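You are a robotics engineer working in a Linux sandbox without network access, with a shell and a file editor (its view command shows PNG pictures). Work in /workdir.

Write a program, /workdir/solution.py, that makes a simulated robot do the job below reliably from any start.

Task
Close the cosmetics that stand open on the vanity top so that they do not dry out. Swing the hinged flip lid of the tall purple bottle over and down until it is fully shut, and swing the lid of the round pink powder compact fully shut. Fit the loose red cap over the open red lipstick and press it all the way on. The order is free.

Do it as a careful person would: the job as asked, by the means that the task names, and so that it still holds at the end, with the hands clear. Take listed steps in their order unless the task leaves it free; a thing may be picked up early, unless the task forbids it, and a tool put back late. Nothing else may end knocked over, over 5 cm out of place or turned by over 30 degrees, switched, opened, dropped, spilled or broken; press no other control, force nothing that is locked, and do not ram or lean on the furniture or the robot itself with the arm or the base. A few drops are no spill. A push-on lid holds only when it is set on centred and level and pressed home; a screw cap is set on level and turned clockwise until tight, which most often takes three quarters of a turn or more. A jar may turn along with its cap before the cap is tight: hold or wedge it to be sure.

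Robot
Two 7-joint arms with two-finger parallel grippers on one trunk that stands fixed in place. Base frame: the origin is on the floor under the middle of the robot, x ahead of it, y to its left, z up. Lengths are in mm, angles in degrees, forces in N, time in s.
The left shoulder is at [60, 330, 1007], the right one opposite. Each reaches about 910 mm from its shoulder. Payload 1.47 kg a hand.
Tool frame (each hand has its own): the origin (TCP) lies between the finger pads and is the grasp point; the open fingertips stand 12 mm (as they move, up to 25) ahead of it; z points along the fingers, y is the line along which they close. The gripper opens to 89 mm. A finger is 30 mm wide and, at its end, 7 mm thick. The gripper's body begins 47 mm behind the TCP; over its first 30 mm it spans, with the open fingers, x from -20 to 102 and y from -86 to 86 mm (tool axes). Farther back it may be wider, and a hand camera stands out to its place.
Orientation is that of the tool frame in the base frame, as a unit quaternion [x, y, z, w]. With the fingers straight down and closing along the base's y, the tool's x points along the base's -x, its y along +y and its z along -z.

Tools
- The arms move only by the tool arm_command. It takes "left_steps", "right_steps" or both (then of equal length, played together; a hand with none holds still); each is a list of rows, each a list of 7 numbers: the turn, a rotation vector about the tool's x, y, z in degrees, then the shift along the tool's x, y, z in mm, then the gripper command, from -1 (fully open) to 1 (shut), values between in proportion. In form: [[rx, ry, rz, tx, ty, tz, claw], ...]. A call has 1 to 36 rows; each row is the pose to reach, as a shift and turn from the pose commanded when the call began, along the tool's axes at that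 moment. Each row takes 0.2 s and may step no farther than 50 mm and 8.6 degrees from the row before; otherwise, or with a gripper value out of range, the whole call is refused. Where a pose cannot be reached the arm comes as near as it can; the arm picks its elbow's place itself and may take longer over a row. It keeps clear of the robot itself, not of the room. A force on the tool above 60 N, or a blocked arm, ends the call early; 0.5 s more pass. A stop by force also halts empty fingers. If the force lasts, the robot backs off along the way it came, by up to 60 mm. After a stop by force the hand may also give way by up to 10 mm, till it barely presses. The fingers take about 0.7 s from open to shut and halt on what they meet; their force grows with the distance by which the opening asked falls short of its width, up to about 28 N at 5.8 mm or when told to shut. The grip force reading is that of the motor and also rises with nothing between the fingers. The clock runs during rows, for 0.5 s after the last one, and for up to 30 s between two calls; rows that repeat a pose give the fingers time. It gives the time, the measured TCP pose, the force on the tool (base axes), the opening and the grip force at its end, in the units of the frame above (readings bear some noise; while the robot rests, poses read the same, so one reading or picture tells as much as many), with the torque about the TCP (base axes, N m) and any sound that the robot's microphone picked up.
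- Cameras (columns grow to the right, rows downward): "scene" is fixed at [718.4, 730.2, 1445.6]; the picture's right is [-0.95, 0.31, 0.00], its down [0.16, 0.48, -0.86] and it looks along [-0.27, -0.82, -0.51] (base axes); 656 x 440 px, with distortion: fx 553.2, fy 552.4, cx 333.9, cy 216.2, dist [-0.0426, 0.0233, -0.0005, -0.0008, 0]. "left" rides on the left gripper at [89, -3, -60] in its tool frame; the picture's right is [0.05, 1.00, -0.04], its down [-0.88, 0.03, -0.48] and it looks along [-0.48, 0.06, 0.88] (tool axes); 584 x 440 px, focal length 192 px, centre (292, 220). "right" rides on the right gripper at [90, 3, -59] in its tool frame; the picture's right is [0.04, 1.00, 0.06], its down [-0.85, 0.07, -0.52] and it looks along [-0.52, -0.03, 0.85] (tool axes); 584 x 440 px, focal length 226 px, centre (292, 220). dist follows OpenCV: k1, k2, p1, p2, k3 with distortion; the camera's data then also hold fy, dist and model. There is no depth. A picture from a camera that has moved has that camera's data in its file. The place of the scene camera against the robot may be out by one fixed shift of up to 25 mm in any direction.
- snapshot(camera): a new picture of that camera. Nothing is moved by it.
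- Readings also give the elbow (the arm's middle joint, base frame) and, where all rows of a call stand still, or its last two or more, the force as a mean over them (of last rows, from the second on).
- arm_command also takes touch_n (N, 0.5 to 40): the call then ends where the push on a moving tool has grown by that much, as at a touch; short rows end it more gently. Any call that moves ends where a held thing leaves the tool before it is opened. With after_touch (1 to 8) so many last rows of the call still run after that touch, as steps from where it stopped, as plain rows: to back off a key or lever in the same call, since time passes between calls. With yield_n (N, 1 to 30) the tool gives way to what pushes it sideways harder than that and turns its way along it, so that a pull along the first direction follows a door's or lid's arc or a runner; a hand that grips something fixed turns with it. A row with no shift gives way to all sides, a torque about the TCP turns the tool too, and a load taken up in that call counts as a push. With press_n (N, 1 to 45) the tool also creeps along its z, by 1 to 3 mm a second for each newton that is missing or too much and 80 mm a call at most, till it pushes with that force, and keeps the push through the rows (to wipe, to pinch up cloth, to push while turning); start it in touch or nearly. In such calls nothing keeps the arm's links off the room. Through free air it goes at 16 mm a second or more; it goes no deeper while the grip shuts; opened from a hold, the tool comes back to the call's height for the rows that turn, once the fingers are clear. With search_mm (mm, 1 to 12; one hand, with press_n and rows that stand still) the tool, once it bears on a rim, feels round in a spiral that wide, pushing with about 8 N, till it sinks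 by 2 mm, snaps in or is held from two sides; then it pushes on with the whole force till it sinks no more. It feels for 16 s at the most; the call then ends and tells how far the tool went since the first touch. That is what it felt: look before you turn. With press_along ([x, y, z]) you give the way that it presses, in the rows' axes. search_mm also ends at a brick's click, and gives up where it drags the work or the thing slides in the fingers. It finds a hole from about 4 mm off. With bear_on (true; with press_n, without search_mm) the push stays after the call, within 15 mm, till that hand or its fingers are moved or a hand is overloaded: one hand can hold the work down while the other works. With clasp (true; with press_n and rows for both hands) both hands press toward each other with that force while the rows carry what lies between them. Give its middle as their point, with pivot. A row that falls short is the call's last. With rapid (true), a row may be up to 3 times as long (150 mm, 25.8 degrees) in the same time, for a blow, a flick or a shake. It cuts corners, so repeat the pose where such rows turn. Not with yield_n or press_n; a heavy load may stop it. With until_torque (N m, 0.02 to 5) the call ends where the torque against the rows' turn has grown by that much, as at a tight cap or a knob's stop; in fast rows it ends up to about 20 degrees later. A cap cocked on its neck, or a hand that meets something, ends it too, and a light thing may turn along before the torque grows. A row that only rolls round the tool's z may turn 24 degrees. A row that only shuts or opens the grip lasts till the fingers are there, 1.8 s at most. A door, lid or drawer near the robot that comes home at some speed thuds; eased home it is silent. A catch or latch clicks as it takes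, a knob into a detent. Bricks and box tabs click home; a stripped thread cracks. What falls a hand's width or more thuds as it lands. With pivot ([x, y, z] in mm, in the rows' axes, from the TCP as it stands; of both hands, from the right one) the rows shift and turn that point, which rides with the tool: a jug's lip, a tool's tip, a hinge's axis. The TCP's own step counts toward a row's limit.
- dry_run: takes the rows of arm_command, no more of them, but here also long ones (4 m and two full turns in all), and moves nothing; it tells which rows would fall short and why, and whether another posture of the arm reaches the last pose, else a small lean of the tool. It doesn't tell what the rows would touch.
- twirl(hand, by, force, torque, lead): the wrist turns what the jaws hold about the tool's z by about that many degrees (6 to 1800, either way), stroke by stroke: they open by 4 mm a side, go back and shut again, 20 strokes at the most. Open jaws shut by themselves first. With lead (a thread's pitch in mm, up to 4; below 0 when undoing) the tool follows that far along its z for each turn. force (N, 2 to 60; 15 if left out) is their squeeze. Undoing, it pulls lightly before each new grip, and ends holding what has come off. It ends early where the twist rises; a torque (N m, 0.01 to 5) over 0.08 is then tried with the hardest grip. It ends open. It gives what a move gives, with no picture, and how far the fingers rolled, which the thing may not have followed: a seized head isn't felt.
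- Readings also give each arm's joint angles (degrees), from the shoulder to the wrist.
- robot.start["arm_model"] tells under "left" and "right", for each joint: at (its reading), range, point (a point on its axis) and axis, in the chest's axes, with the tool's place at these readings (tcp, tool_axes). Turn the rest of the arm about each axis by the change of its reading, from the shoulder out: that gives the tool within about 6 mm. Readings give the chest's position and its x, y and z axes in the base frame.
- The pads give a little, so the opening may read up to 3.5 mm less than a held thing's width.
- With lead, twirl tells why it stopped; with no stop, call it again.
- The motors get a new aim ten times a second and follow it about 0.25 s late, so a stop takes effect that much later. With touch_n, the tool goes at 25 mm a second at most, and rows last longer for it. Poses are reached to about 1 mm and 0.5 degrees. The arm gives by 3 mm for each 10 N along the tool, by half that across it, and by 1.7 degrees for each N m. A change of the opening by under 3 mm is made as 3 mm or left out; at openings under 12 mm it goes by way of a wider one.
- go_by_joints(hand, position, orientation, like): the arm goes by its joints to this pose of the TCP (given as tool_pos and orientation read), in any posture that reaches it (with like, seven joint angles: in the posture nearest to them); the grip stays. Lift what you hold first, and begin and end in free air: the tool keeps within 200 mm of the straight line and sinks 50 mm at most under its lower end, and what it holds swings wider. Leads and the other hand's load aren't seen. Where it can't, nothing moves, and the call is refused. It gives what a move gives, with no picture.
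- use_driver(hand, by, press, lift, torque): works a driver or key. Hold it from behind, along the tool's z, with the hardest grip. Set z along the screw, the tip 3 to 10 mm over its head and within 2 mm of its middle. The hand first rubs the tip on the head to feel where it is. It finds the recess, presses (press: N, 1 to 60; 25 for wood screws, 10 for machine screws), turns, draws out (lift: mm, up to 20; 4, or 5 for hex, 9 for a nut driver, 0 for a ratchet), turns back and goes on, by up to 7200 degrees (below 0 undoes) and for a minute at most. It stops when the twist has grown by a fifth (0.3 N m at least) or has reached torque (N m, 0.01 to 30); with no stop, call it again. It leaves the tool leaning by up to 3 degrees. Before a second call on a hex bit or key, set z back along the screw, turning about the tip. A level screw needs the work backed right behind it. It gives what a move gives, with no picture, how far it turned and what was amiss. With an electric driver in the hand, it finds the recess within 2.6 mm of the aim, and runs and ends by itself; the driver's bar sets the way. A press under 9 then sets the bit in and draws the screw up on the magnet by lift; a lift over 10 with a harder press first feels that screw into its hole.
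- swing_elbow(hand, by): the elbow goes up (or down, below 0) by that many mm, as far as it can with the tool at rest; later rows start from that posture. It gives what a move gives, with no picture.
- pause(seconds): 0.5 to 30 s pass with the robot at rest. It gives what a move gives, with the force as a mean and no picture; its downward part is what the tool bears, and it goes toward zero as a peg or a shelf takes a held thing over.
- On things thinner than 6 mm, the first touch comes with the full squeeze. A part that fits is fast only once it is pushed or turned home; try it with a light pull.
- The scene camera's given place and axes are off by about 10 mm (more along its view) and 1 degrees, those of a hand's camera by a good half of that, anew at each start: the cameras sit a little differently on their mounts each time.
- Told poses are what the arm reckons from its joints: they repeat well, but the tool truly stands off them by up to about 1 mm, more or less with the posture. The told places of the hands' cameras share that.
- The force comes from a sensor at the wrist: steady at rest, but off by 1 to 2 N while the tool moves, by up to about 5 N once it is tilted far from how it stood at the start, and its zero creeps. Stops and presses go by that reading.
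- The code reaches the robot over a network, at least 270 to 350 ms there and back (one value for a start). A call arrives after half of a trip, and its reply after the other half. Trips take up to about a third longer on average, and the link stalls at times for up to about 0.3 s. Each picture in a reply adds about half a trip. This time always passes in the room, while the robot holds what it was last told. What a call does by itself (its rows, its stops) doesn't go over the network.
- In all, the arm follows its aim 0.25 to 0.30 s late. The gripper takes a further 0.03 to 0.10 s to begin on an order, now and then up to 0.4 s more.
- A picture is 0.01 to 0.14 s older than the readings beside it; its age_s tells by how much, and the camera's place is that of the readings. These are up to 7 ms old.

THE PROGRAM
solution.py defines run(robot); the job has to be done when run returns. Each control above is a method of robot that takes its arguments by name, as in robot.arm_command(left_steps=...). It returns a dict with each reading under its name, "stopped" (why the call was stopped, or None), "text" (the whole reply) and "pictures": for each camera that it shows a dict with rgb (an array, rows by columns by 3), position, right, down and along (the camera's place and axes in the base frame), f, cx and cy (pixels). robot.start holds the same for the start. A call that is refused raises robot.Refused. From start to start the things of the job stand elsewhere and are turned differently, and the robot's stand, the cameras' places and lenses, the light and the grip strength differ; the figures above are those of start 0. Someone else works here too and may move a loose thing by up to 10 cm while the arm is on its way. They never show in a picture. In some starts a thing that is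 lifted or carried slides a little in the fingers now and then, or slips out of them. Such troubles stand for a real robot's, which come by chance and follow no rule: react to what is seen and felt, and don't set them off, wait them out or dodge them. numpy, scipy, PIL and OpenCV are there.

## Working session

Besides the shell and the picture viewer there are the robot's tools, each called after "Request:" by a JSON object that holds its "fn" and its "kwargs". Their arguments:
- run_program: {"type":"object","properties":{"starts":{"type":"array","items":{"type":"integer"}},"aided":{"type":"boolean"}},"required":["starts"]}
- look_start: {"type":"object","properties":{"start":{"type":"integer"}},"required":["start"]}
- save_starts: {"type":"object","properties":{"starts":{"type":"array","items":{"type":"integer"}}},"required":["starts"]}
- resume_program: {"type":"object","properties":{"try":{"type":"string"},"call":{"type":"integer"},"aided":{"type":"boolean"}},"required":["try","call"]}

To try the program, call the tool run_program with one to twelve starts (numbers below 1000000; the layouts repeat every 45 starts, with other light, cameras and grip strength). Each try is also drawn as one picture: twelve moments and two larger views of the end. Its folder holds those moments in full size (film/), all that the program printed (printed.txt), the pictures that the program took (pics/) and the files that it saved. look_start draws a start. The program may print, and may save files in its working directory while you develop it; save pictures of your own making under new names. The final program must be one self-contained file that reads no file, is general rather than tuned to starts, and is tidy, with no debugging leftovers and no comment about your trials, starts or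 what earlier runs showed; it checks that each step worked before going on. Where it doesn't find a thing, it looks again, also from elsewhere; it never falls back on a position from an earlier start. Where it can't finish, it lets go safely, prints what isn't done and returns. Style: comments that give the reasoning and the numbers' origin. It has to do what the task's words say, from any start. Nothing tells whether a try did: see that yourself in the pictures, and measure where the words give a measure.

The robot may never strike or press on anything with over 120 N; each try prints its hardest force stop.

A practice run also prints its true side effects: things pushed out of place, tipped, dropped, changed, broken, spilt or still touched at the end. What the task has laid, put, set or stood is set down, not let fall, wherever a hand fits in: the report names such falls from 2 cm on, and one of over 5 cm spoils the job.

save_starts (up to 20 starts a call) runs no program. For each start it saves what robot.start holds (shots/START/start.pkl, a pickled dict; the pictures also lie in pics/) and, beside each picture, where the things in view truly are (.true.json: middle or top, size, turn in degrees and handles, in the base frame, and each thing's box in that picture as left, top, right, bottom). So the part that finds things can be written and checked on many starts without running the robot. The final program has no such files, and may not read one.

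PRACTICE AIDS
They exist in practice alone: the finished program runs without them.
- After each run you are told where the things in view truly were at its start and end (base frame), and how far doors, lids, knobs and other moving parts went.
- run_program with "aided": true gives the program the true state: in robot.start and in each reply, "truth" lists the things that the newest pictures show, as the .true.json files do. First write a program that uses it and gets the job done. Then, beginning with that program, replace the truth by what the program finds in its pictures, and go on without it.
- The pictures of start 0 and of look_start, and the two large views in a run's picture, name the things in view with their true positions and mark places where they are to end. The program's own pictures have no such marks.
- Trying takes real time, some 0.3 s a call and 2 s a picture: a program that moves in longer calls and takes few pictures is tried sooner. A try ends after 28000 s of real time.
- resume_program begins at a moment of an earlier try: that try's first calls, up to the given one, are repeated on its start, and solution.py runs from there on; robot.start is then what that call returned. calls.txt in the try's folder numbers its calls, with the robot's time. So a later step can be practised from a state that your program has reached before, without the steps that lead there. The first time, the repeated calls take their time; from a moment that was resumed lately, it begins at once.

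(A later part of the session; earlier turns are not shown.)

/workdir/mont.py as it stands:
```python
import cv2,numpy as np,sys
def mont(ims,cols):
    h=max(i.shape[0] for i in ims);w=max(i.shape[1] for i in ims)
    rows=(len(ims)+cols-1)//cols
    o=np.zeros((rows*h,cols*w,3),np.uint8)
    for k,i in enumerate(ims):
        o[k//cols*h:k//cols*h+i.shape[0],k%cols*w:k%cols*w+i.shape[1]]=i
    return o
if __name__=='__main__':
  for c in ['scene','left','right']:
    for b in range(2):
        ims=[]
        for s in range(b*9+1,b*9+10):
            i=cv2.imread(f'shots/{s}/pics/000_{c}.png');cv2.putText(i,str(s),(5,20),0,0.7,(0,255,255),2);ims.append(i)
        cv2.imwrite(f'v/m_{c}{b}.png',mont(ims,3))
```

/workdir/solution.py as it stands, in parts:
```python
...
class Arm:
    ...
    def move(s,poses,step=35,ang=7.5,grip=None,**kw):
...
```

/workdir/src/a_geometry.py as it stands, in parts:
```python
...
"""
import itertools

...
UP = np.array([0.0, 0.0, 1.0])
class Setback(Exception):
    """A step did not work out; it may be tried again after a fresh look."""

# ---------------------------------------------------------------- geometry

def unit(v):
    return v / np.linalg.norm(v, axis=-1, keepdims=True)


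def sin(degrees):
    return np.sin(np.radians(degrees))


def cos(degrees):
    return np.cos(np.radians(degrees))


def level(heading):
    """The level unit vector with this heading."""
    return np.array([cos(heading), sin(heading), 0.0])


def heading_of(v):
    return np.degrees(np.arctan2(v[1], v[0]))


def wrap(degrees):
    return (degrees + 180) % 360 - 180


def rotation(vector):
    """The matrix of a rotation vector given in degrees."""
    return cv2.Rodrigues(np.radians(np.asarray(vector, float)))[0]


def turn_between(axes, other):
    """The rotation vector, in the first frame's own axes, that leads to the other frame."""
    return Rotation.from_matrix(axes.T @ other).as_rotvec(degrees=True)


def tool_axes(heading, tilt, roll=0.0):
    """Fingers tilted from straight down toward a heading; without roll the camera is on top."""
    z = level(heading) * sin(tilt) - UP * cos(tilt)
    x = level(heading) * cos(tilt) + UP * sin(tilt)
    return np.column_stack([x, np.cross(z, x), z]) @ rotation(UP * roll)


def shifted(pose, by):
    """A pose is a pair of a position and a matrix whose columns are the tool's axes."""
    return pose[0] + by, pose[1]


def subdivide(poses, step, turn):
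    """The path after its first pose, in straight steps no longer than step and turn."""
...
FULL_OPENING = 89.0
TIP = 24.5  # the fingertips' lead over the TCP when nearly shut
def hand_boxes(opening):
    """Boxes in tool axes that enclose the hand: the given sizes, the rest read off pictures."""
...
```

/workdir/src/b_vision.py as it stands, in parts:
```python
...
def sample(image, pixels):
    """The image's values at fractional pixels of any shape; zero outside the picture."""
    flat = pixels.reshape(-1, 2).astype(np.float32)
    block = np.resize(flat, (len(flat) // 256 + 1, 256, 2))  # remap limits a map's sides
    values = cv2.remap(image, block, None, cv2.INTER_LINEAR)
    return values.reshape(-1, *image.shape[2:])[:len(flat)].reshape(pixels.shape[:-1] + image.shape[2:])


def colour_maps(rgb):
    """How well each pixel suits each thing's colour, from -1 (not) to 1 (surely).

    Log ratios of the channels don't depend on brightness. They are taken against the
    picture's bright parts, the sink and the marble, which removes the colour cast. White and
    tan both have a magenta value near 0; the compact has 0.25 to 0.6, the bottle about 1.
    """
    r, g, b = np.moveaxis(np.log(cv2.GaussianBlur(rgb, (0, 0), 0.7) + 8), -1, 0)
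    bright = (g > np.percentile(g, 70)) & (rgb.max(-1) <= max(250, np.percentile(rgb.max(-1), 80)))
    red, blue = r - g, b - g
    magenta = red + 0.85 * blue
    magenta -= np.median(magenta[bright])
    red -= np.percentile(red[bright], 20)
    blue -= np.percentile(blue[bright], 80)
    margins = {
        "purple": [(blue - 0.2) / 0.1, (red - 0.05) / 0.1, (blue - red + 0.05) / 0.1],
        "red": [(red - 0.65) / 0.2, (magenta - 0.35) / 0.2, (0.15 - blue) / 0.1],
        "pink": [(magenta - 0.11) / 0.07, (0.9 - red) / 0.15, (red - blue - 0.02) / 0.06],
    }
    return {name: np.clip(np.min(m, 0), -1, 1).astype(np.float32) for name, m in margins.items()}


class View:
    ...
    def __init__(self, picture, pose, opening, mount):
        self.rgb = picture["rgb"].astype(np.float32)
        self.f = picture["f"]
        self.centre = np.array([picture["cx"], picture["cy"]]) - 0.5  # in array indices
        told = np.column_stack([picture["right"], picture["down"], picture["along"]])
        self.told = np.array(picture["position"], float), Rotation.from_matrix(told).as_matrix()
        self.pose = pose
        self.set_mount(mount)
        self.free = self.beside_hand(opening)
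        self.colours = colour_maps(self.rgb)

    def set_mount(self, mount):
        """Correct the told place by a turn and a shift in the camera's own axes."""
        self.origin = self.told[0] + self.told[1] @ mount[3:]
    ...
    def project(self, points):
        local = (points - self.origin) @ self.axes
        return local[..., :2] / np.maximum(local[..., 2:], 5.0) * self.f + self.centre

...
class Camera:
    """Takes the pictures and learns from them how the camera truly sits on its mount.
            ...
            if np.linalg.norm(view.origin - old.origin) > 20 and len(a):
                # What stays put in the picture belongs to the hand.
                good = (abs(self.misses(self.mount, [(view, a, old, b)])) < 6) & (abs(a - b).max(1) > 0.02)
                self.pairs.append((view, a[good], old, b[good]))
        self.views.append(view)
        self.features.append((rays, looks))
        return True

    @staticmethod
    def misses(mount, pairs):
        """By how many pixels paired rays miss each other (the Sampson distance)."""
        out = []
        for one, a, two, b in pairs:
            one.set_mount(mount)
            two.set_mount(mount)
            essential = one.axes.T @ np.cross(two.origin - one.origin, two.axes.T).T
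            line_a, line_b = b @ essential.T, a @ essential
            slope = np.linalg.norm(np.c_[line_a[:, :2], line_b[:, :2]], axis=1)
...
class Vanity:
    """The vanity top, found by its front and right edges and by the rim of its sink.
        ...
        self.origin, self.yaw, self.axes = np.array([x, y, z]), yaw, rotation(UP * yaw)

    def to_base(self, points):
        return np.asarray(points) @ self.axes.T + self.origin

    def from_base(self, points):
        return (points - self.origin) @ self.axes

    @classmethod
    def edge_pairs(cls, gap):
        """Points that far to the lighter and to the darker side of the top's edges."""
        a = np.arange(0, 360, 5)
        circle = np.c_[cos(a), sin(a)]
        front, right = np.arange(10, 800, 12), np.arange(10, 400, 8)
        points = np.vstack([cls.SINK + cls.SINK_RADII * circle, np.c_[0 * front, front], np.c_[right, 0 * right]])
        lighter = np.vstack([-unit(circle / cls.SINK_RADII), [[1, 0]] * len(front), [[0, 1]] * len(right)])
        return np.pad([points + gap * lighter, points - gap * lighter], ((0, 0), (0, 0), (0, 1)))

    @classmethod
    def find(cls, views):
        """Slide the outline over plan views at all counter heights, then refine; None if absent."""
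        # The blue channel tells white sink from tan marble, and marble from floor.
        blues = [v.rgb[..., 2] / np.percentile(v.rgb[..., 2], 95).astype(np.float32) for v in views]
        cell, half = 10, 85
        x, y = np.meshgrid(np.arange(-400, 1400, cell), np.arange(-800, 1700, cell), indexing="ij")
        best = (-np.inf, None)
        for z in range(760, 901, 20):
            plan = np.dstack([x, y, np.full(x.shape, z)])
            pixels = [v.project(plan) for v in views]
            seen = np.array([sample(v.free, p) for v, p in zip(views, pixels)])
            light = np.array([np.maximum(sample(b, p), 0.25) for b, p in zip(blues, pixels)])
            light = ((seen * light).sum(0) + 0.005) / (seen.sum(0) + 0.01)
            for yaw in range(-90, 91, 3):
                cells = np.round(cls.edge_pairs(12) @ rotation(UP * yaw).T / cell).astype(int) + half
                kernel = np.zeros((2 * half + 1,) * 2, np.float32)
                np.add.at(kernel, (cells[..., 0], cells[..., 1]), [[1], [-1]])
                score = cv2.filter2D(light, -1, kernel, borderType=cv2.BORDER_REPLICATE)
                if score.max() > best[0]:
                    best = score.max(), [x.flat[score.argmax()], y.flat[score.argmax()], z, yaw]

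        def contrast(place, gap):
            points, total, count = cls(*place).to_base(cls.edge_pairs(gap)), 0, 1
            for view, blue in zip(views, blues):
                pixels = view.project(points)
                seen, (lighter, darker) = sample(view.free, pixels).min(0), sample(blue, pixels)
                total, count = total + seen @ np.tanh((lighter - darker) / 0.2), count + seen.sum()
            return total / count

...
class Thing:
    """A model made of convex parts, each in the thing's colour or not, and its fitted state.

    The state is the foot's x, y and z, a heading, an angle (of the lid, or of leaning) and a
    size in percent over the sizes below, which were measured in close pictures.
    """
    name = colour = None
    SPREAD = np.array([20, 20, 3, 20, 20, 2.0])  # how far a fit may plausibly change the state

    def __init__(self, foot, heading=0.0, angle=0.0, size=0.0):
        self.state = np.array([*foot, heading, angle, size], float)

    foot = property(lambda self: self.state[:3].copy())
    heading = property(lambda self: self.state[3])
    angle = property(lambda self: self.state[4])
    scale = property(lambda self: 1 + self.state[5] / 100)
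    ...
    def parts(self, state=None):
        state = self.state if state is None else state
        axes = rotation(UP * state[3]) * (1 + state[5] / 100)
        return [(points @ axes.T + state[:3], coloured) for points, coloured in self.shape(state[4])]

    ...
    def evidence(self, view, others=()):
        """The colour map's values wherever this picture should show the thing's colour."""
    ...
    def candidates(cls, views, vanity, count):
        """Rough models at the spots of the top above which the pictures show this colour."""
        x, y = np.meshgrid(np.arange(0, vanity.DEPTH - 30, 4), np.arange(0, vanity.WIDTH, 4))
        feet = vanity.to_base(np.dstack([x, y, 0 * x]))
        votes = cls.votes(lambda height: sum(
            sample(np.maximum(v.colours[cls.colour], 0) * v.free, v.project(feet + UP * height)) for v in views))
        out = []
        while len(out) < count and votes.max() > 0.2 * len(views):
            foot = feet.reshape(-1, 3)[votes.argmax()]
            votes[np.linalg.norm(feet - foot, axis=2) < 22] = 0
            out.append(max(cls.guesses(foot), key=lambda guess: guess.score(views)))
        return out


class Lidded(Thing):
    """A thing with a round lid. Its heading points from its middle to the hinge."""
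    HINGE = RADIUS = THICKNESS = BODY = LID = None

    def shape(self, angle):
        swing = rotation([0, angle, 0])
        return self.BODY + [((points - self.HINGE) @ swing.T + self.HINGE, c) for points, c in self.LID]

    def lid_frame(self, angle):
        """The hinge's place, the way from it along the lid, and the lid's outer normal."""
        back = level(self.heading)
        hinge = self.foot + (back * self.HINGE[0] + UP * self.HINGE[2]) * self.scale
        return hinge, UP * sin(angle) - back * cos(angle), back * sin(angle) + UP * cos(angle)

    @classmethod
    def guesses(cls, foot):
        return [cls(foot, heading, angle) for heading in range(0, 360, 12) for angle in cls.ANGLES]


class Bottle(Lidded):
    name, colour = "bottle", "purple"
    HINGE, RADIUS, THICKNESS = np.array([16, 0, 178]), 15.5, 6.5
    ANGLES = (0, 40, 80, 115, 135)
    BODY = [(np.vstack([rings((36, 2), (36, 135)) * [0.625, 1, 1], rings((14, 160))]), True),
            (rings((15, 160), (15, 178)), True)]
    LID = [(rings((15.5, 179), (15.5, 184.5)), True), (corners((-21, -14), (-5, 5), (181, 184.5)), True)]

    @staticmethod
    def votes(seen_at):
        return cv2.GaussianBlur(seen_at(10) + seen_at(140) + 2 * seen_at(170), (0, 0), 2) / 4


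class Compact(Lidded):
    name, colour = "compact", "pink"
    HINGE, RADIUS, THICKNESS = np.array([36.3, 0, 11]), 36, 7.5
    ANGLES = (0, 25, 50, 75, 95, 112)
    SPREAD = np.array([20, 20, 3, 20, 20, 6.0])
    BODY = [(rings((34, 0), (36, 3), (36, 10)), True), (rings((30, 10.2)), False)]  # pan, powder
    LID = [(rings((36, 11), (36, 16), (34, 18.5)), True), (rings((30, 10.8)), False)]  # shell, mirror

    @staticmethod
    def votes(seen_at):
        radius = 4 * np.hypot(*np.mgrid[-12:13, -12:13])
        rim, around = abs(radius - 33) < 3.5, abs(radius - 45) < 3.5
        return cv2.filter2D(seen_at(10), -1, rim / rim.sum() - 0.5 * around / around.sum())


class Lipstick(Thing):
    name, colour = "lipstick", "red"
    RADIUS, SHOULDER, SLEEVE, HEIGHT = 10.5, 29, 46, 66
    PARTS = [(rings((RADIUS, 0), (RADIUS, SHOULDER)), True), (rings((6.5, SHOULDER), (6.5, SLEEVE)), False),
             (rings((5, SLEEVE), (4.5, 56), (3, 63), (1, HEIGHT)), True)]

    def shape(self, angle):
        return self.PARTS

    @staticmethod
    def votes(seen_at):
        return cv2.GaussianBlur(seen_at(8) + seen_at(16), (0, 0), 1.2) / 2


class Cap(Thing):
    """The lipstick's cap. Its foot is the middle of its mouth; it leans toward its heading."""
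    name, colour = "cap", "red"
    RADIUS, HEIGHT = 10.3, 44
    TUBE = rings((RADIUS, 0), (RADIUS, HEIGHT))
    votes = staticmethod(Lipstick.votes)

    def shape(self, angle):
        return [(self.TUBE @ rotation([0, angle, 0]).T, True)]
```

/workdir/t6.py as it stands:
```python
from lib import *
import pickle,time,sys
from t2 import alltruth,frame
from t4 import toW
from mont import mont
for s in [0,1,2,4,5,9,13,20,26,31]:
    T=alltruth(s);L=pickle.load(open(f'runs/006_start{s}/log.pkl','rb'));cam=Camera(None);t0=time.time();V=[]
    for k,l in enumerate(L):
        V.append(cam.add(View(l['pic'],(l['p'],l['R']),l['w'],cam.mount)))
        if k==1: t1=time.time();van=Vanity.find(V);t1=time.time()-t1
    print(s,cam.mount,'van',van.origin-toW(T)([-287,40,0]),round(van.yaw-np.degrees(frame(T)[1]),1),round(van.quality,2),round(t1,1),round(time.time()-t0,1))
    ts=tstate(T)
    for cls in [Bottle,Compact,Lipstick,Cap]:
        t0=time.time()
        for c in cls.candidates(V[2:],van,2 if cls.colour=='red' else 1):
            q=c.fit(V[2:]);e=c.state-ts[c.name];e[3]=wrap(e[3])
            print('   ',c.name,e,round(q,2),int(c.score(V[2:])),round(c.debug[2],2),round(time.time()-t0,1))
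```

View /workdir/v/log.png

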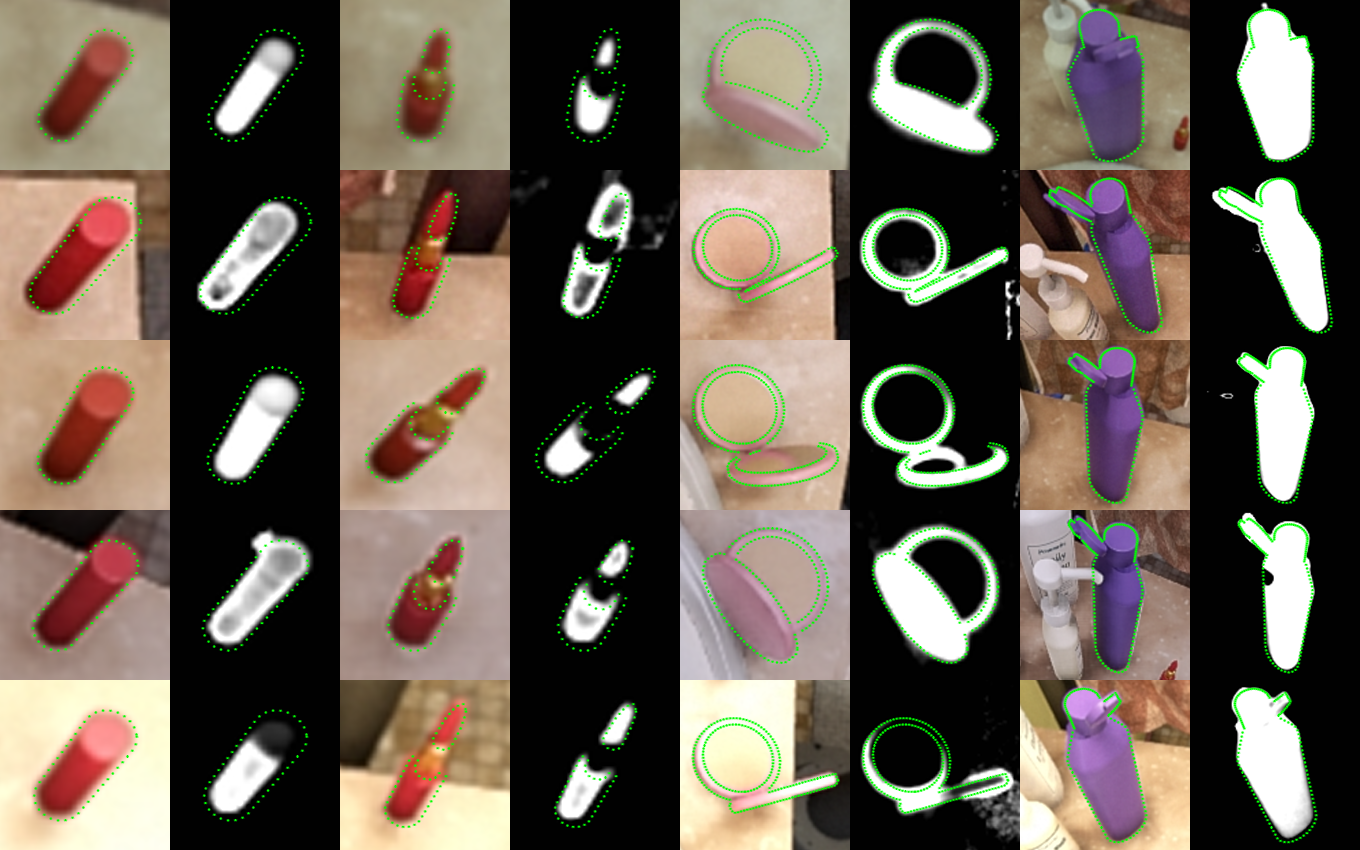

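```bash
cd /workdir; cat > ed.py <<'E'
def sub(f,a,b):
    s=open(f).read(); assert s.count(a)==1,(f,s.count(a),a[:60]); open(f,'w').write(s.replace(a,b))
def between(f,a,b,new):
    s=open(f).read(); assert s.count(a)==1,(f,s.count(a),a[:60]); i=s.index(a); j=s.index(b,i+1) if b else len(s); open(f,'w').write(s[:i]+new+s[j:])
E
python3 - <<'E'
from ed import *
f='src/b_vision.py'
sub(f,"""    bright = (g > np.percentile(g, 70)) & (rgb.max(-1) <= max(250, np.percentile(rgb.max(-1), 80)))
""","""    unclipped = rgb.max(-1) < 248
    bright = unclipped & (g >= np.percentile(g[unclipped], 70))
""")
sub(f,"""        "red": [(red - 0.65) / 0.2, (magenta - 0.35) / 0.2, (0.15 - blue) / 0.1],
        "pink": [(magenta - 0.11) / 0.07, (0.9 - red) / 0.15, (red - blue - 0.02) / 0.06],
""","""        "pink": [(magenta - 0.1) / 0.06, (0.9 - red) / 0.15, (red - blue) / 0.06, (r - np.log(70)) / 0.2],
        "red": [(magenta - 0.25) / 0.12, (red - 0.3) / 0.1, (0.45 * red - blue) / 0.1],
        "deep red": [(magenta - 0.5) / 0.2, (red - 0.7) / 0.2, (0.45 * red - blue) / 0.1],
""")
sub(f,"    name = colour = None\n","    name = colour = search_colour = None\n")
sub(f,"v.colours[cls.colour], 0)","v.colours[cls.search_colour], 0)")
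sub(f,'name, colour = "bottle", "purple"','name, colour, search_colour = "bottle", "purple", "purple"')
sub(f,'name, colour = "compact", "pink"','name, colour, search_colour = "compact", "pink", "pink"')
sub(f,'name, colour = "lipstick", "red"','name, colour, search_colour = "lipstick", "red", "deep red"')
sub(f,'name, colour = "cap", "red"','name, colour, search_colour = "cap", "red", "deep red"')
sub(f,"""        # The blue channel tells white sink from tan marble, and marble from floor.
        blues = [v.rgb[..., 2] / np.percentile(v.rgb[..., 2], 95).astype(np.float32) for v in views]
""","")
sub(f,"np.maximum(sample(b, p), 0.25) for b, p in zip(blues, pixels)","np.maximum(sample(v.light, p), 0.25) for v, p in zip(views, pixels)")
sub(f,"        self.colours = colour_maps(self.rgb)\n","""        self.colours = colour_maps(self.rgb)
        # The blue channel best tells white sink from tan marble, and marble from floor.
        self.light = self.rgb[..., 2] / float(np.percentile(self.rgb[..., 2], 95) + 1)
""")
between(f,"\n        def contrast(place, gap):","\n\n# ------",'''        vanity = cls(*best[1]).refined(views)
        return vanity if vanity.contrast(views, 6) > 0.3 else None

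    def contrast(self, views, gap):
        """Near 1 if the pictures are lighter on the right side of every edge, near 0 by chance."""
        points, total, count = self.to_base(self.edge_pairs(gap)), 0, 50
        for view in views:
            pixels = view.project(points)
            seen, (lighter, darker) = sample(view.free, pixels).min(0), sample(view.light, pixels)
            total, count = total + seen @ np.tanh((lighter - darker) / 0.2), count + seen.sum()
        return total / count

    def refined(self, views, height=None):
        """The best fit close by, at the given height if that is known."""
        def placed(p):
            return Vanity(p[0], p[1], p[2] if height is None else height, p[3])

        place = np.r_[self.origin, self.yaw]
        for gap in (12, 6, 3):
            simplex = place + gap * np.vstack([np.zeros(4), np.diag([1, 1, 1, 0.15])])
            place = minimize(lambda p: -placed(p).contrast(views, gap), place, method="Nelder-Mead",
                             options={"initial_simplex": simplex, "xatol": 0.2, "maxfev": 200}).x
        return placed(place)

    def solids(self):
        """The top and what stands round the work, as (middle, axes, half sizes, corner radius)."""
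        boxes = [
            ((0, self.DEPTH), (0, self.WIDTH), (-800, 0)),  # the vanity
            ((88, 126), (-59, -21), (-800, 352)),  # towel rack, front post
            ((448, 486), (-59, -21), (-800, 352)),  # towel rack, back post
            ((126, 448), (-62, -17), (-800, 292)),  # towel
            ((275, self.DEPTH), (125, 265), (0, 172)),  # room for the short pump bottle
            ((360, self.DEPTH), (40, 350), (0, 230)),  # room for the tall pump bottles
            ((290, self.DEPTH), (410, 580), (0, 150)),  # tap
            ((330, self.DEPTH), (600, self.WIDTH), (0, 450)),  # vase, tumbler and bottles
            ((self.DEPTH - 20, 800), (-300, 1200), (0, 1200)),  # mirror and wall
        ]
        return [(self.to_base(np.mean(b, 1)), self.axes, np.ptp(b, axis=1) / 2, 0) for b in boxes] + [
            (self.to_base([*self.SINK, 0]), self.axes, np.r_[self.SINK_RADII, 12], 205)]  # sink's rim
''')
sub(f,"""    @staticmethod
    def far_to_near(""","""    def solid(self, middle, half_sizes, lean=0.0):
        \"\"\"A box with fully rounded upright corners, which serves for cylinders too.\"\"\"
        half_sizes = np.array(half_sizes) * self.scale
        return middle, rotation(UP * self.heading) @ rotation([0, lean, 0]), half_sizes, min(half_sizes[:2])

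    @staticmethod
    def far_to_near(""")
sub(f,"    HINGE = RADIUS = THICKNESS = BODY = LID = None\n","    HINGE = RADIUS = LENGTH = THICKNESS = HALF_BODY = ANGLES = BODY = LID = None\n")
sub(f,"""    @classmethod
    def guesses(cls, foot):
        return [cls(foot, heading, angle)""","""    def solids(self):
        \"\"\"The body and the lid.\"\"\"
        hinge, along, normal = self.lid_frame(self.angle)
        middle = hinge + (along * self.LENGTH + normal * self.THICKNESS) / 2 * self.scale
        return [self.solid(self.foot + UP * self.HALF_BODY[2] * self.scale, self.HALF_BODY),
                self.solid(middle, (self.LENGTH / 2, self.RADIUS, self.THICKNESS / 2), self.angle)]

    @classmethod
    def guesses(cls, foot):
        return [cls(foot, heading, angle)""")
sub(f,"    HINGE, RADIUS, THICKNESS = np.array([16, 0, 178]), 15.5, 6.5\n","    HINGE, HALF_BODY = np.array([16, 0, 178]), (23, 37, 89)\n    RADIUS, LENGTH, THICKNESS = 15.5, 37, 6.5  # the lid; its length takes in the thumb tab\n")
sub(f,"    HINGE, RADIUS, THICKNESS = np.array([36.3, 0, 11]), 36, 7.5\n","    HINGE, HALF_BODY = np.array([36.3, 0, 11]), (36, 36, 5)\n    RADIUS, LENGTH, THICKNESS = 36, 72, 7.5\n")
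sub(f,"""        return self.PARTS
""","""        return self.PARTS

    def solids(self):
        return [self.solid(self.foot + UP * top / 2 * self.scale, (radius, radius, top / 2))
                for radius, top in ((self.RADIUS, self.SHOULDER), (6.5, self.HEIGHT))]
""")
sub(f,"""        return [(self.TUBE @ rotation([0, angle, 0]).T, True)]
""","""        return [(self.TUBE @ rotation([0, angle, 0]).T, True)]

    @property
    def axis(self):
        return level(self.heading) * sin(self.angle) + UP * cos(self.angle)

    def solids(self):
        half = self.HEIGHT / 2
        return [self.solid(self.foot + self.axis * half, (self.RADIUS, self.RADIUS, half), self.angle)]
""")
E
cat > src/c_motion.py <<'E'
# ---------------------------------------------------------------- the arm

SHOULDER = np.array([60.0, 330.0, 1007.0])
UPPER_ARM, FOREARM = 298, 351  # from the arm model, as are the next two
WRIST_BEHIND, WRIST_ASIDE = 247, 76  # the wrist's place from the TCP, along and across the tool


class Arm:
    """Moves one hand through absolute poses and keeps its latest readings."""

    def __init__(self, robot, side):
        self.robot, self.side = robot, side
        self.asked_opening = FULL_OPENING
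        self.clicked = False
        self.read(robot.start)

    def read(self, reply):
        def get(name):
            return np.array(reply[f"{self.side}_{name}"], float)

        self.pose = get("tool_pos"), Rotation.from_quat(get("orientation")).as_matrix()
        self.force, self.torque, self.opening = get("wrist_force"), get("torque"), float(get("gripper_width"))
        self.joints = get("joint angles")
        self.clicked |= any(line.startswith("heard") and ("click" in line or "snap" in line)
                            for line in reply["text"].splitlines())
        return reply

    def rows(self, poses):
        """Rows count from the commanded pose. The measured one stands in for it, which holds
        as long as the hand bears no load."""
        position, axes = self.pose
        claw = 1 - 2 * self.asked_opening / FULL_OPENING
        return {f"{self.side}_steps": [np.r_[turn_between(axes, r), (p - position) @ axes, claw].tolist()
                                       for p, r in poses]}

    def can_follow(self, poses):
        reply = self.robot.dry_run(**self.rows(poses))
        return "would fall short" not in reply["text"]

    def follow(self, poses, step=35.0, turn=7.5, **options):
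        """Go through the poses; True if a touch that was asked for ended the move."""
        path = subdivide([self.pose] + poses, step, turn)
        for first in range(0, len(path), 36):
            reply = self.read(self.robot.arm_command(**self.rows(path[first:first + 36]), **options))
            if reply["stopped"] and "touch_n" in options:
                return True
            if reply["stopped"]:
                raise Setback(reply["stopped"])
            if "out of reach" in reply["text"]:
                raise Setback("the arm fell short")
        return False

    def go_by_joints(self, pose, like):
        self.read(self.robot.go_by_joints(hand=self.side, position=pose[0].tolist(), like=like,
                                          orientation=Rotation.from_matrix(pose[1]).as_quat().tolist()))

    def settle(self):
        """The hand still creeps by half a millimetre when a move's reply comes."""
        self.read(self.robot.pause(seconds=0.5))

    def set_opening(self, opening):
        if opening != self.asked_opening:
            self.asked_opening = opening
            self.read(self.robot.arm_command(**self.rows([self.pose])))

    def bear_down(self, force, rows):
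        down = (-UP @ self.pose[1]).tolist()
        self.read(self.robot.arm_command(**self.rows([self.pose] * rows), press_n=force, press_along=down))

    def press_home(self):
        """Press straight down, harder by stages until it clicks, then take the load off."""
        for force in (12, 22, 33, 45):
            if not self.clicked or force == 12:
                self.bear_down(force, 8)
        # The arm is a spring of about 1 N/mm, and would leap if it were let go loaded.
        self.bear_down(1, 14)
        return self.clicked


# ---------------------------------------------------------------- keeping clear

def surface_points(box, spacing):
    ticks = [np.linspace(low, high, int((high - low) / spacing) + 2) for low, high in box]
    grid = np.array(list(itertools.product(*ticks)))
    return grid[((grid == grid.min(0)) | (grid == grid.max(0))).any(1)]


def wrist_and_elbow(positions, fingers):
    """Where wrist and elbow lie, with the elbow up, for TCP positions and finger directions."""
    behind = positions - WRIST_BEHIND * fingers
    outward = unit((behind - SHOULDER) * [1, 1, 0])
    wrist = behind
    for _ in range(3):
        span = np.clip(np.linalg.norm(wrist - SHOULDER, axis=1, keepdims=True), 100, UPPER_ARM + FOREARM)
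        way = unit(wrist - SHOULDER)
        out = (UPPER_ARM ** 2 - FOREARM ** 2 + span ** 2) / (2 * span)
        elbow = SHOULDER + way * out + unit(UP - way * way[:, 2:]) * np.sqrt(abs(UPPER_ARM ** 2 - out ** 2))
        # The wrist's offset lies in the plane of forearm and tool, and stays on the lower
        # side when the two line up.
        lead = unit(wrist - elbow) * [1, 1, 0] + 0.2 * (outward + UP)
        wrist = behind - WRIST_ASIDE * unit(lead - fingers * (lead * fingers).sum(1, keepdims=True))
    return wrist, elbow


def stretch(poses):
    """The wrist's distance from the shoulder at each pose."""
    wrist, _ = wrist_and_elbow(np.array([p for p, _ in poses]), np.array([r[:, 2] for _, r in poses]))
    return np.linalg.norm(wrist - SHOULDER, axis=1)


def strain(poses):
    """0 in easy reach, growing to 1 where the arm is all but straight or folded."""
    spans = stretch(poses)
    return max((spans.max() - 590) / 50, (300 - spans.min()) / 80, 0)


@functools.lru_cache(maxsize=None)
def hand_points(opening):
    return np.vstack([surface_points(box, 14) for box in hand_boxes(opening)])


def clearances(poses, solids, opening, load=()):
    """For each pose, the least distance of hand, load, wrist and forearm from the solids."""
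    positions, axes = np.array([p for p, _ in poses]), np.array([r for _, r in poses])
    local = np.vstack([hand_points(round(opening)), *load, np.outer([-140, -175, -210, -245], UP)])
    wrist, elbow = wrist_and_elbow(positions, axes[:, :, 2])
    forearm = wrist[:, None] + (elbow - wrist)[:, None] * np.linspace(0, 1, 8)[:, None]
    points = np.concatenate([local @ axes.transpose(0, 2, 1) + positions[:, None], forearm], axis=1)
    radii = np.r_[np.zeros(len(local) - 4), [48] * 4, [58] * 8]
    least = np.full(len(poses), np.inf)
    for middle, frame, half_sizes, rounding in solids:
        x, y, z = np.moveaxis(abs((points - middle) @ frame) - half_sizes, -1, 0)
        side = np.sqrt(np.maximum(x + rounding, 0) ** 2 + np.maximum(y + rounding, 0) ** 2) - rounding
        distance = np.sqrt(np.maximum(side, 0) ** 2 + np.maximum(z, 0) ** 2)
        least = np.minimum(least, (distance - radii).min(1))
    return least


E
sed -i 's/^import itertools/import functools\nimport itertools/' src/a_geometry.py
cat > src/d_job.py <<'E'
# ---------------------------------------------------------------- looking and getting about

class Worker:
    """Knows where things stand and takes the left hand among them."""

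    def __init__(self, robot):
        self.robot = robot
        self.arm = Arm(robot, "left")
        self.camera = Camera(self.arm)
        self.vanity = None
        self.things = {}
        self.load = []  # points of what the hand holds, in tool axes

    def others(self, *these):
        return [thing for thing in self.things.values() if thing not in these]

    def solids(self, *without):
        return self.vanity.solids() + [s for thing in self.others(*without) for s in thing.solids()]

    def get_ready(self):
        """Swing the idle arm aside, and find the vanity from above the height of the rack."""
        idle = Arm(self.robot, "right")
        idle.follow([(np.array([330.0, -470.0, 1290.0]), rotation(UP * -60) @ idle.pose[1])], step=45)
        # The left hand starts out toward the job, though at times with its joints wound up.
        ahead = heading_of(self.arm.pose[0] - SHOULDER)

        def lookout(radius, swing, turn, tilt):
            return SHOULDER + level(ahead + swing) * radius + UP * 240, tool_axes(ahead + turn, tilt)

        raised = [(np.r_[self.arm.pose[0][:2], 1280], self.arm.pose[1])]
        if self.arm.can_follow(raised):
            self.arm.follow(raised)
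        self.arm.go_by_joints(lookout(470, 0, 0, 40), [-ahead, -30, 0, 110, 0, 50, 0])
        views = []
        for place in ((470, 0, 0, 40), (540, 12, -30, 40), (520, -12, 15, 25), (430, 25, 25, 30), (430, -25, -25, 30)):
            if self.arm.can_follow([lookout(*place)]):
                self.arm.follow([lookout(*place)])
                views.append(self.camera.look())
                self.vanity = Vanity.find(views) if len(views) >= 3 else None
                if self.vanity:
                    return
        raise Setback("the vanity was not found")

    def route(self, goal, then=()):
        """The shortest of some simple ways to the goal that is clear, and that the arm can
        follow along with the poses after it; None if there is none."""
        start, solids = self.arm.pose, self.solids()
        hub = self.vanity.to_base([40, 230, 300])

        def ways_out(pose):
            over = UP * max(hub[2] - pose[0][2], 0)
            back = -unit(pose[1][:, 2] * [1, 1, 0] + 1e-6)
            return [[]] + [[shifted(pose, by)] for by in (
                UP * 60, UP * 60 + back * 60, UP * 70 + back * 150, over, over + back * 100)]

        def length(way):
            return np.linalg.norm(np.diff([p for p, _ in [start] + way], axis=0), axis=1).sum()

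        middles = [[], [(hub, tool_axes(heading_of(hub - SHOULDER), 30))]]
        ways = [a + m + b + [goal] for a in ways_out(start) for m in middles for b in ways_out(goal)]
        ends = clearances([start, goal], solids, self.arm.opening, self.load)
        refusals = 0
        for way in sorted(ways, key=length):
            path = subdivide([start] + way, 15, 6)
            if stretch(path).max() > max(640, *stretch([start, goal])):
                continue
            # Keep 25 mm off, or as much of that as can be gained since leaving a tight spot.
            gone = np.linalg.norm(np.array([p for p, _ in path])[:, None] - [start[0], goal[0]], axis=2)
            needed = np.minimum((ends - 2 + 0.1 * gone).min(1), 25)
            if (clearances(path, solids, self.arm.opening, self.load) >= needed).all():
                if self.arm.can_follow(way + list(then)):
                    return way
                refusals += 1
                if refusals == 3:
                    break
        return None

    def travel(self, way):
        self.arm.follow([pose for pose in way for _ in range(2)])  # a repeated pose keeps the corner

    def start_best(self, plans, opening):
        """Go to the first pose of the cheapest workable (cost, poses, ...) plan, and give it."""
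        if opening < self.arm.asked_opening:
            self.arm.set_opening(opening)
        for plan in sorted((p for p in plans if np.isfinite(p[0])), key=lambda p: p[0])[:12]:
            poses = plan[1]
            way = self.route(poses[0], poses[1:-1:len(poses) // 12 + 1] + poses[-1:])
            if way:
                self.travel(way)
                self.arm.set_opening(opening)
                return plan
        raise Setback("there is no clear way for the hand")

    def cost(self, poses, solids, opening, load=(), least=4.0):
        """Low for poses that are roomy, in easy reach and kind to the wrist."""
        effort = strain(poses)
        room = clearances(poses, solids, opening, load).min() if effort <= 1 else 0
        if room < least:
            return np.inf
        twist = max(np.linalg.norm(turn_between(tool_axes(heading_of(p - SHOULDER), 30), r))
                    for p, r in (poses[0], poses[-1]))
        return 30 / min(room, 30) + effort ** 2 + (twist / 90) ** 2

    def look_from(self, target, offset):
        """Take a picture of the target from an offset (outward, left, up), or from farther
        off if the hand doesn't fit in there. Gives a list, empty if that fails as well."""
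        ahead = heading_of(target - SHOULDER)
        view, solids = self.camera.views[0], self.solids()
        lens, sight = (view.origin - view.pose[0]) @ view.pose[1], view.pose[1].T @ view.axes
        for back, higher in ((0, 0), (20, 40), (50, 90), (100, 160)):
            eye = target + rotation(UP * ahead) @ (np.array(offset) + [-back, 0, higher])
            plans = []
            for turn, tilt in itertools.product(range(-60, 61, 20), range(5, 76, 10)):
                axes = tool_axes(ahead + turn, tilt)
                pose = eye - axes @ lens, axes
                # The picture is free of the fingers round a spot 10 degrees above its middle.
                aside = np.degrees(np.arccos(unit(target - eye) @ axes @ sight @ [0, -sin(10), cos(10)] * 0.9999))
                if aside < 26:
                    plans.append((self.cost([pose], solids, 0, self.load, least=25) + (aside / 25) ** 2, [pose]))
            try:
                self.start_best(plans, 0)
                return [self.camera.look()]
            except Setback:
                continue
        return []

    def survey(self, wanted):
        """Find all the things afresh; looks from more places while a wanted one is missing."""
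        rounds = (([170, 150, 0], [(-130, -20, 350), (-10, 130, 350), (20, -30, 370)]),
                  ([130, 120, 0], [(-60, 60, 330), (-170, 90, 330), (-70, -60, 340)]),
                  ([200, 350, 0], [(-130, -60, 400), (-60, 120, 400), (0, -40, 420)]))
        for target, offsets in rounds:
            views = [v for offset in offsets for v in self.look_from(self.vanity.to_base(target), offset)]
            found = self.recognise(views) if len(views) > 1 else {}
            self.things.update(found)
            if all(name in found for name in wanted):
                self.vanity = self.vanity.refined(views, np.median([t.foot[2] for t in found.values()]))
                return
        raise Setback("not found: " + ", ".join(name for name in wanted if name not in found))

    def recognise(self, views):
        found = {}
        for kinds in ((Bottle,), (Compact,), (Cap, Lipstick)):
            ranked = []
            for kind in kinds:
                for thing in kind.candidates(views, self.vanity, 3):
                    agreement = thing.fit(views, list(found.values()), thing.SPREAD * [1, 1, 0.3, 1, 0.3, 0.3])
                    ranked.append((agreement - abs(thing.scale - 1), thing))
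            for merit, thing in sorted(ranked, key=lambda pair: -pair[0]):
                taken = any(np.linalg.norm(thing.foot - other.foot) < 15 for other in found.values())
                if merit > 0.4 and thing.name not in found and not taken:
                    found[thing.name] = thing
        return found

    def inspect(self, thing, height, offsets):
        """Refit a thing to close pictures, taken from these offsets to a point above its foot."""
        views = [v for offset in offsets for v in self.look_from(thing.foot + UP * height, offset)]
        if len(views) < 2 or thing.fit(views, self.others(thing), reaches=(10, 6, 3, 2, 2)) < 0.5:
            raise Setback(f"the {thing.name} is not where it was")
        return views

    def confirm(self, thing):
        """Look once more just before touching a thing, as someone may have moved any of them."""
        view = self.camera.look()
        for each in self.things.values():
            seen = each.evidence(view, self.others(each))
            if len(seen) > 100 and seen.mean() < -0.2:
                raise Setback(f"the {each.name} has moved")
        twin = copy.deepcopy(thing)
        agreement = twin.fit([view], self.others(thing), [10, 10, 0, 0, 0, 0], reaches=(10, 5, 2))
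        if agreement < 0.4 or np.linalg.norm(twin.foot - thing.foot) > 3:
            raise Setback(f"the {thing.name} has moved")
        thing.state = twin.state
        return view


# ---------------------------------------------------------------- the three jobs

FINGERTIPS = surface_points(((-15, 15), (-7, 7), (-14, TIP)), 2)  # the shut fingers, in tool axes


def pushing_pose(thing, angle, axes, radius):
    """The pose in which the shut fingers just touch the outside of a lid at this angle, with
    their lowest edge that far out from the hinge."""
    hinge, along, normal = thing.lid_frame(angle)
    points = FINGERTIPS @ axes.T
    position = along * radius - points[points[:, 2] < points[:, 2].min() + 0.5].mean(0)
    out, across, off = ((points + position) @ np.c_[along, np.cross(along, normal), normal] / thing.scale).T
    on_lid = (np.hypot(out - thing.RADIUS, across) < thing.RADIUS) | (
        (abs(across) < 5) & (out > 0) & (out < thing.LENGTH))
    return hinge + position + normal * (thing.THICKNESS - off[on_lid].min()) * thing.scale, axes


class Job(Worker):

    def push_shut(self, thing, radius_at):
        """Push a lid along its arc with the shut fingers and press it into its catch."""
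        ahead = heading_of(thing.foot - SHOULDER)
        solids = self.solids(thing)
        angles = np.linspace(max(thing.angle, 12), 12, int(thing.angle / 6) + 2)
        # Start 12 mm off the lid: level with it while it leans back, else along its normal.
        off = 12 * thing.lid_frame(min(angles[0], 90))[2]
        plans = []
        for turn, tilt in itertools.product(range(-60, 61, 15), range(15, 66, 10)):
            axes = tool_axes(ahead + turn, tilt)
            if strain([pushing_pose(thing, angles[0], axes, radius_at(angles[0]))]) > 1:
                continue
            arc = [pushing_pose(thing, a, axes, radius_at(a)) for a in angles]
            poses = [shifted(arc[0], off + UP * 30), shifted(arc[0], off)] + arc
            # A lid that leans back is lifted best by the fingers' flat side, square to it.
            askew = cos(ahead + turn - thing.heading) ** 2 if thing.angle > 90 else 0
            plans.append((self.cost(poses[:2] + arc[::4] + arc[-1:], solids, 0) + 2 * askew, poses))
        poses = self.start_best(plans, 0)[1]
        was = thing.foot
        self.confirm(thing)
        poses = [shifted(pose, thing.foot - was) for pose in poses]
        self.arm.clicked = False
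        self.arm.follow(poses[1:], step=8)
        self.arm.follow([shifted(pushing_pose(thing, 0, poses[0][1], radius_at(0)), -UP * 8)], step=3, touch_n=3)
        clicked = self.arm.press_home()
        self.arm.follow([shifted(self.arm.pose, UP * 8), shifted(self.arm.pose, UP * 35)], step=8)
        thing.state[4] = 0
        return clicked

    def close_bottle(self):
        bottle = self.things["bottle"]
        self.inspect(bottle, 170, [(-20, -70, 150), (-120, 0, 110), (-20, 100, 130)])
        clicked = self.push_shut(bottle, lambda a: np.interp(a, [0, 90, 150], [23, 28, 30]))
        self.inspect(bottle, 170, [(-20, 100, 130), (-120, 0, 110)])
        if not clicked or bottle.angle > 10:
            raise Setback("the bottle's lid did not catch")

    def swing_by_pinch(self, compact):
        """Take the compact's lid between the fingers and turn it most of the way down.

        Its hinge is stiffer than its grip on the marble, so a push on the upright lid would
        only slide it away. A held lid presses the pan onto the top instead.
        """
        solids = self.solids(compact) + compact.solids()[:1]
        radius = compact.RADIUS * compact.scale

        def pinch(angle, slant, side):
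            hinge, along, normal = compact.lid_frame(angle)
            z = np.cross(along, normal) * sin(slant) - along * cos(slant)
            middle = hinge + along * radius + normal * compact.THICKNESS / 2
            # The fingertips go 18 mm in over the lid's rim.
            return middle - z * (radius - 18 + TIP), np.c_[np.cross(side * normal, z), side * normal, z]

        plans = []
        for slant, side, end in itertools.product(range(-60, 61, 10), (1, -1), (42, 50, 58, 66)):
            arc = [pinch(a, slant, side) for a in np.linspace(compact.angle, end, 14)]
            poses = [shifted(arc[0], -40 * arc[0][1][:, 2])] + arc + [shifted(arc[-1], -35 * arc[-1][1][:, 2])]
            plans.append((self.cost(poses[:1] + arc[::4] + poses[-2:], solids, 30) + ((end - 42) / 14) ** 2, poses, end))
        _, poses, end = self.start_best(plans, 30)
        was = compact.foot
        self.confirm(compact)
        poses = [shifted(pose, compact.foot - was) for pose in poses]
        self.arm.follow(poses[1:2], step=10)
        self.arm.set_opening(0)
        held = 3 < self.arm.opening < 12
        if held:
            self.arm.follow(poses[2:-1])
            compact.state[4] = end
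        self.arm.set_opening(20)
        self.arm.follow([shifted(self.arm.pose, -35 * self.arm.pose[1][:, 2])], step=10)
        if not held:
            raise Setback("the fingers missed the compact's lid")

    def close_compact(self):
        compact = self.things["compact"]
        self.inspect(compact, 25, [(10, -70, 170), (-90, 0, 160), (0, 90, 160)])
        if compact.angle > 68:
            self.swing_by_pinch(compact)
        clicked = self.push_shut(compact, lambda a: compact.scale * np.interp(a, [0, 45], [56, 62]))
        self.inspect(compact, 10, [(0, 90, 130), (-110, 0, 120)])
        if not clicked or compact.angle > 10:
            raise Setback("the compact's lid did not catch")

    def cap_lipstick(self):
        cap, lipstick = self.things["cap"], self.things["lipstick"]
        self.inspect(lipstick, 30, [(-80, -30, 150), (-20, 80, 150)])
        self.inspect(cap, 20, [(-20, 80, 150), (-80, -30, 150)])
        self.pick_cap(cap, lipstick)
        self.fit_cap(cap, lipstick)

    @staticmethod
    def holding_pose(mouth, axes):
        """The pads' middle, 12 mm ahead of the TCP, holds the cap 30 mm above its mouth."""
        return mouth + UP * 30 - axes[:, 2] * 12, axes

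    def upright_plans(self, thing, heights, tilt, solids, opening):
        """Plans to bring the cap's mouth through these heights above a thing's foot."""
        ahead = heading_of(thing.foot - SHOULDER)
        for turn in range(-100, 101, 10):
            poses = [self.holding_pose(thing.foot + UP * h, tool_axes(ahead + turn, tilt)) for h in heights]
            yield self.cost(poses, solids, opening), poses

    def pick_cap(self, cap, lipstick):
        plans = []
        for tilt in range(10, 66, 5):
            later = min(c for c, _ in self.upright_plans(lipstick, (80, 29), tilt, self.solids(cap, lipstick), 34))
            if np.isfinite(later):
                plans += [(c + later, poses, tilt) for c, poses in self.upright_plans(cap, (45, 20, 0), tilt, self.solids(cap), 38)]
        _, poses, self.tilt = self.start_best(plans, 38)
        self.confirm(cap)
        self.arm.follow([self.holding_pose(cap.foot, poses[0][1])], step=10)
        self.confirm(cap)
        self.arm.set_opening(0)
        if not 16 < self.arm.opening < 24:
            raise Setback("the fingers missed the cap")
        del self.things["cap"]
        view = self.camera.look()
        cap.fit([view], (), [3, 3, 0, 0, 0, 0])
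        cap.state[3] = heading_of(self.arm.pose[1][:, 2])
        self.mouth = (cap.foot - self.arm.pose[0]) @ self.arm.pose[1]
        self.load = [(cap.parts()[0][0] - self.arm.pose[0]) @ self.arm.pose[1]]
        self.arm.follow([shifted(self.arm.pose, UP * 45)], step=12)

    def fit_cap(self, cap, lipstick):
        poses = self.start_best(self.upright_plans(lipstick, (80, 29), self.tilt, self.solids(lipstick), 34), 0)[1]
        axes = poses[0][1]
        ahead = level(heading_of(axes[:, 2]))
        views = []
        for back, side in ((30, 25), (30, -25), (35, 0)):
            pose = shifted(poses[0], -ahead * back + axes[:, 1] * side)
            if clearances([pose], self.solids(lipstick), 21, self.load)[0] > 6:
                self.arm.follow([pose], step=15)
                views.append(self.camera.look())
        lipstick.fit(views, self.others(lipstick), [10, 10, 0, 0, 0, 1])
        cap.state[:4] = *(self.arm.pose[0] + self.arm.pose[1] @ self.mouth), heading_of(ahead)
        cap.fit(views[-1:], [lipstick], [3, 3, 0, 0, 0, 0])
        self.mouth = (cap.foot - self.arm.pose[0]) @ self.arm.pose[1]
        self.insert(cap, lipstick, axes)

    def insert(self, cap, lipstick, axes):
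        def at(height):
            return lipstick.foot + UP * height - axes @ self.mouth, axes

        self.arm.follow([at(75)], step=15)
        self.arm.settle()
        self.arm.follow([at(51)], step=5)
        self.arm.settle()
        self.arm.clicked = False
        self.arm.follow([at(50), at(50), at(27)], step=2, touch_n=3)
        self.arm.press_home()
        self.arm.set_opening(34)
        self.load = []
        cap.state[:3] = lipstick.foot + UP * 29
        self.things["cap"] = cap
        self.arm.follow([shifted(self.arm.pose, UP * 50)], step=12)


def run(robot):
    job = Job(robot)
    job.get_ready()
    job.survey(["bottle", "compact", "cap", "lipstick"])
    for step in (job.close_compact, job.close_bottle, job.cap_lipstick):
        for attempt in range(2):
            try:
                step()
                break
            except Setback as trouble:
                print("setback:", trouble)
                job.survey(["bottle", "compact"])
    job.look_from(job.vanity.to_base([150, 150, 0]), (-130, 0, 380))
E
cat > dev/harness.py <<'E'


# ======== development harness
import pickle, time, traceback, builtins, sys
np.set_printoptions(precision=1, suppress=True, linewidth=200)
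LOG = []; TRUTH = {}; OUT = []; VIEWS = []
def say(*a): OUT.append(' '.join(str(x) for x in a))
def print(*a): say('PRINT', *a)
def tstate(T):
    o = {}
    for n, m in [('lipstick', 'lipstick'), ('cap', 'lipstick cap')]:
        if m in T: t = T[m]; o[n] = np.array([*t['centre'][:2], t['foot_top_z'][0], 0, t['tilt'], 0])
    for n, b, l in [('bottle', 'body mist bottle', 'body mist flip lid'), ('compact', 'powder compact', 'compact lid')]:
        if b in T and l in T: t = T[b]; o[n] = np.array([*t['centre'][:2], t['foot_top_z'][0], t['yaw'] + 90, T[l]['now'], (t['size'][0] / 72 - 1) * 100])
    return o
class Spy:
    def __init__(s, robot): s._r = robot; s.start = robot.start; s.Refused = robot.Refused; s.n = 0; s.last = {}
    def __getattr__(s, name):
        def call(**kw):
            s.n += 1
            try: r = getattr(s._r, name)(**kw)
            except s.Refused as e:
                say(s.n, name, 'REFUSED', e); LOG.append((name, kw, str(e))); raise
            LOG.append((name, kw, r)); ch = ''
            for t in r.get('truth') or []:
                TRUTH[t['name']] = t
                if t['name'] in ('hand towel',): continue
                d = [int(v) for v in t['centre']] + [t.get('tilt'), t.get('yaw')] if 'now' not in t else round(t['now'])
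                if s.last.get(t['name'], d) != d: ch += f" |{t['name'][-11:]} {d}"
                s.last[t['name']] = d
            extra = [l for l in r['text'].split('\n') if not l.startswith(('left_', 'right_', 't:', 'chest', 'truth', 'left joints', 'right joints', 'taken', 'stops so'))]
            if name == 'dry_run':
                if 'fall short' in r['text']: say(s.n, 'dry', r['text'][27:150])
            elif name != 'snapshot' and (name != 'pause' or extra or ch):
                z = Rotation.from_quat(r['left_orientation']).as_matrix()[:, 2]
                o = {k: v for k, v in kw.items() if k in ('touch_n', 'press_n', 'search_mm')}
                say(s.n, 'mv', r['t'], r['left_tool_pos'], 'h%d t%d' % (heading_of(z), np.degrees(np.arccos(-z[2] * .99999))), 'F', r['left_wrist_force'], 'w', r['left_gripper_width'], 'q', [int(v) for v in r['left_joint angles']], o or '', r['left_torque'] if o else '', extra or '', ch)
            return r
        return call
_fit = Thing.fit
def fit(self, views, *a, **k):
    before = self.state.copy(); q = _fit(self, views, *a, **k); ts = tstate(TRUTH); who = sys._getframe(1).f_code.co_name
    e = self.state - ts[self.name] if self.name in ts else None
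    if e is not None: e[3] = wrap(e[3])
    if who != 'recognise' or q > 0.45:
        say('  fit', who, self.name, [v.index for v in views], 'q%.2f' % q, self.state, 'd', self.state[:3] - before[:3], *(['err', e] if e is not None else []))
    FITS.append((who, self.name, [v.index for v in views], before, self.state.copy(), q))
    return q
FITS = []
Thing.fit = fit
_look = Camera.look
def look(self):
    v = _look(self); v.index = len(VIEWS)
    VIEWS.append(dict(pic=LOG[-1][2]['pictures']['left'], p=v.pose[0], R=v.pose[1], w=self.arm.opening, mount=self.mount.copy(), truth=dict(TRUTH), tag=sys._getframe(1).f_code.co_name, call=len(LOG)))
    return v
Camera.look = look
_best = Worker.start_best
def start_best(self, plans, *a, **k):
    plans = list(plans); who = sys._getframe(1).f_code.co_name
    if who != 'look_from': say(' plans', who, np.sort([p[0] for p in plans])[:3], sum(np.isfinite(p[0]) for p in plans), 'mount', self.camera.mount)
    r = _best(self, plans, *a, **k)
    if who != 'look_from': say(' chose', round(r[0], 1), [x for x in r[2:] if np.isscalar(x)])
    return r
Worker.start_best = start_best
_run = run
def run(robot):
    t0 = time.process_time()
    try: _run(Spy(robot))
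    except Exception: say('PRINT CRASH', traceback.format_exc()[-700:])
    say('cpu', time.process_time() - t0)
    open('trace.txt', 'w').write('\n'.join(OUT) + '\n')
    pickle.dump(VIEWS, open('log.pkl', 'wb')); pickle.dump(FITS, open('fits.pkl', 'wb'))
    builtins.print('\n'.join(l[6:] for l in OUT if l.startswith('PRINT')))
E
cat > build.sh <<'E'
cd /workdir; cat src/*.py > solution.py; for f in "$@"; do cat dev/$f.py >> solution.py; done; python3 -c "import solution"
E
sh build.sh harness; python3 t6.py | sed 's/  */ /g' | grep van
df -h /workdir | tail -1
```

```text
/dev/vda        252G  1.8G   80G   3% /Traceback (most recent call last):
  File "/workdir/t6.py", line 11, in <module>
    print(s,cam.mount,'van',van.origin-toW(T)([-287,40,0]),round(van.yaw-np.degrees(frame(T)[1]),1),round(van.quality,2),round(t1,1),round(time.time()-t0,1))
                                                                                                          ^^^^^^^^^^^
AttributeError: 'Vanity' object has no attribute 'quality'
```

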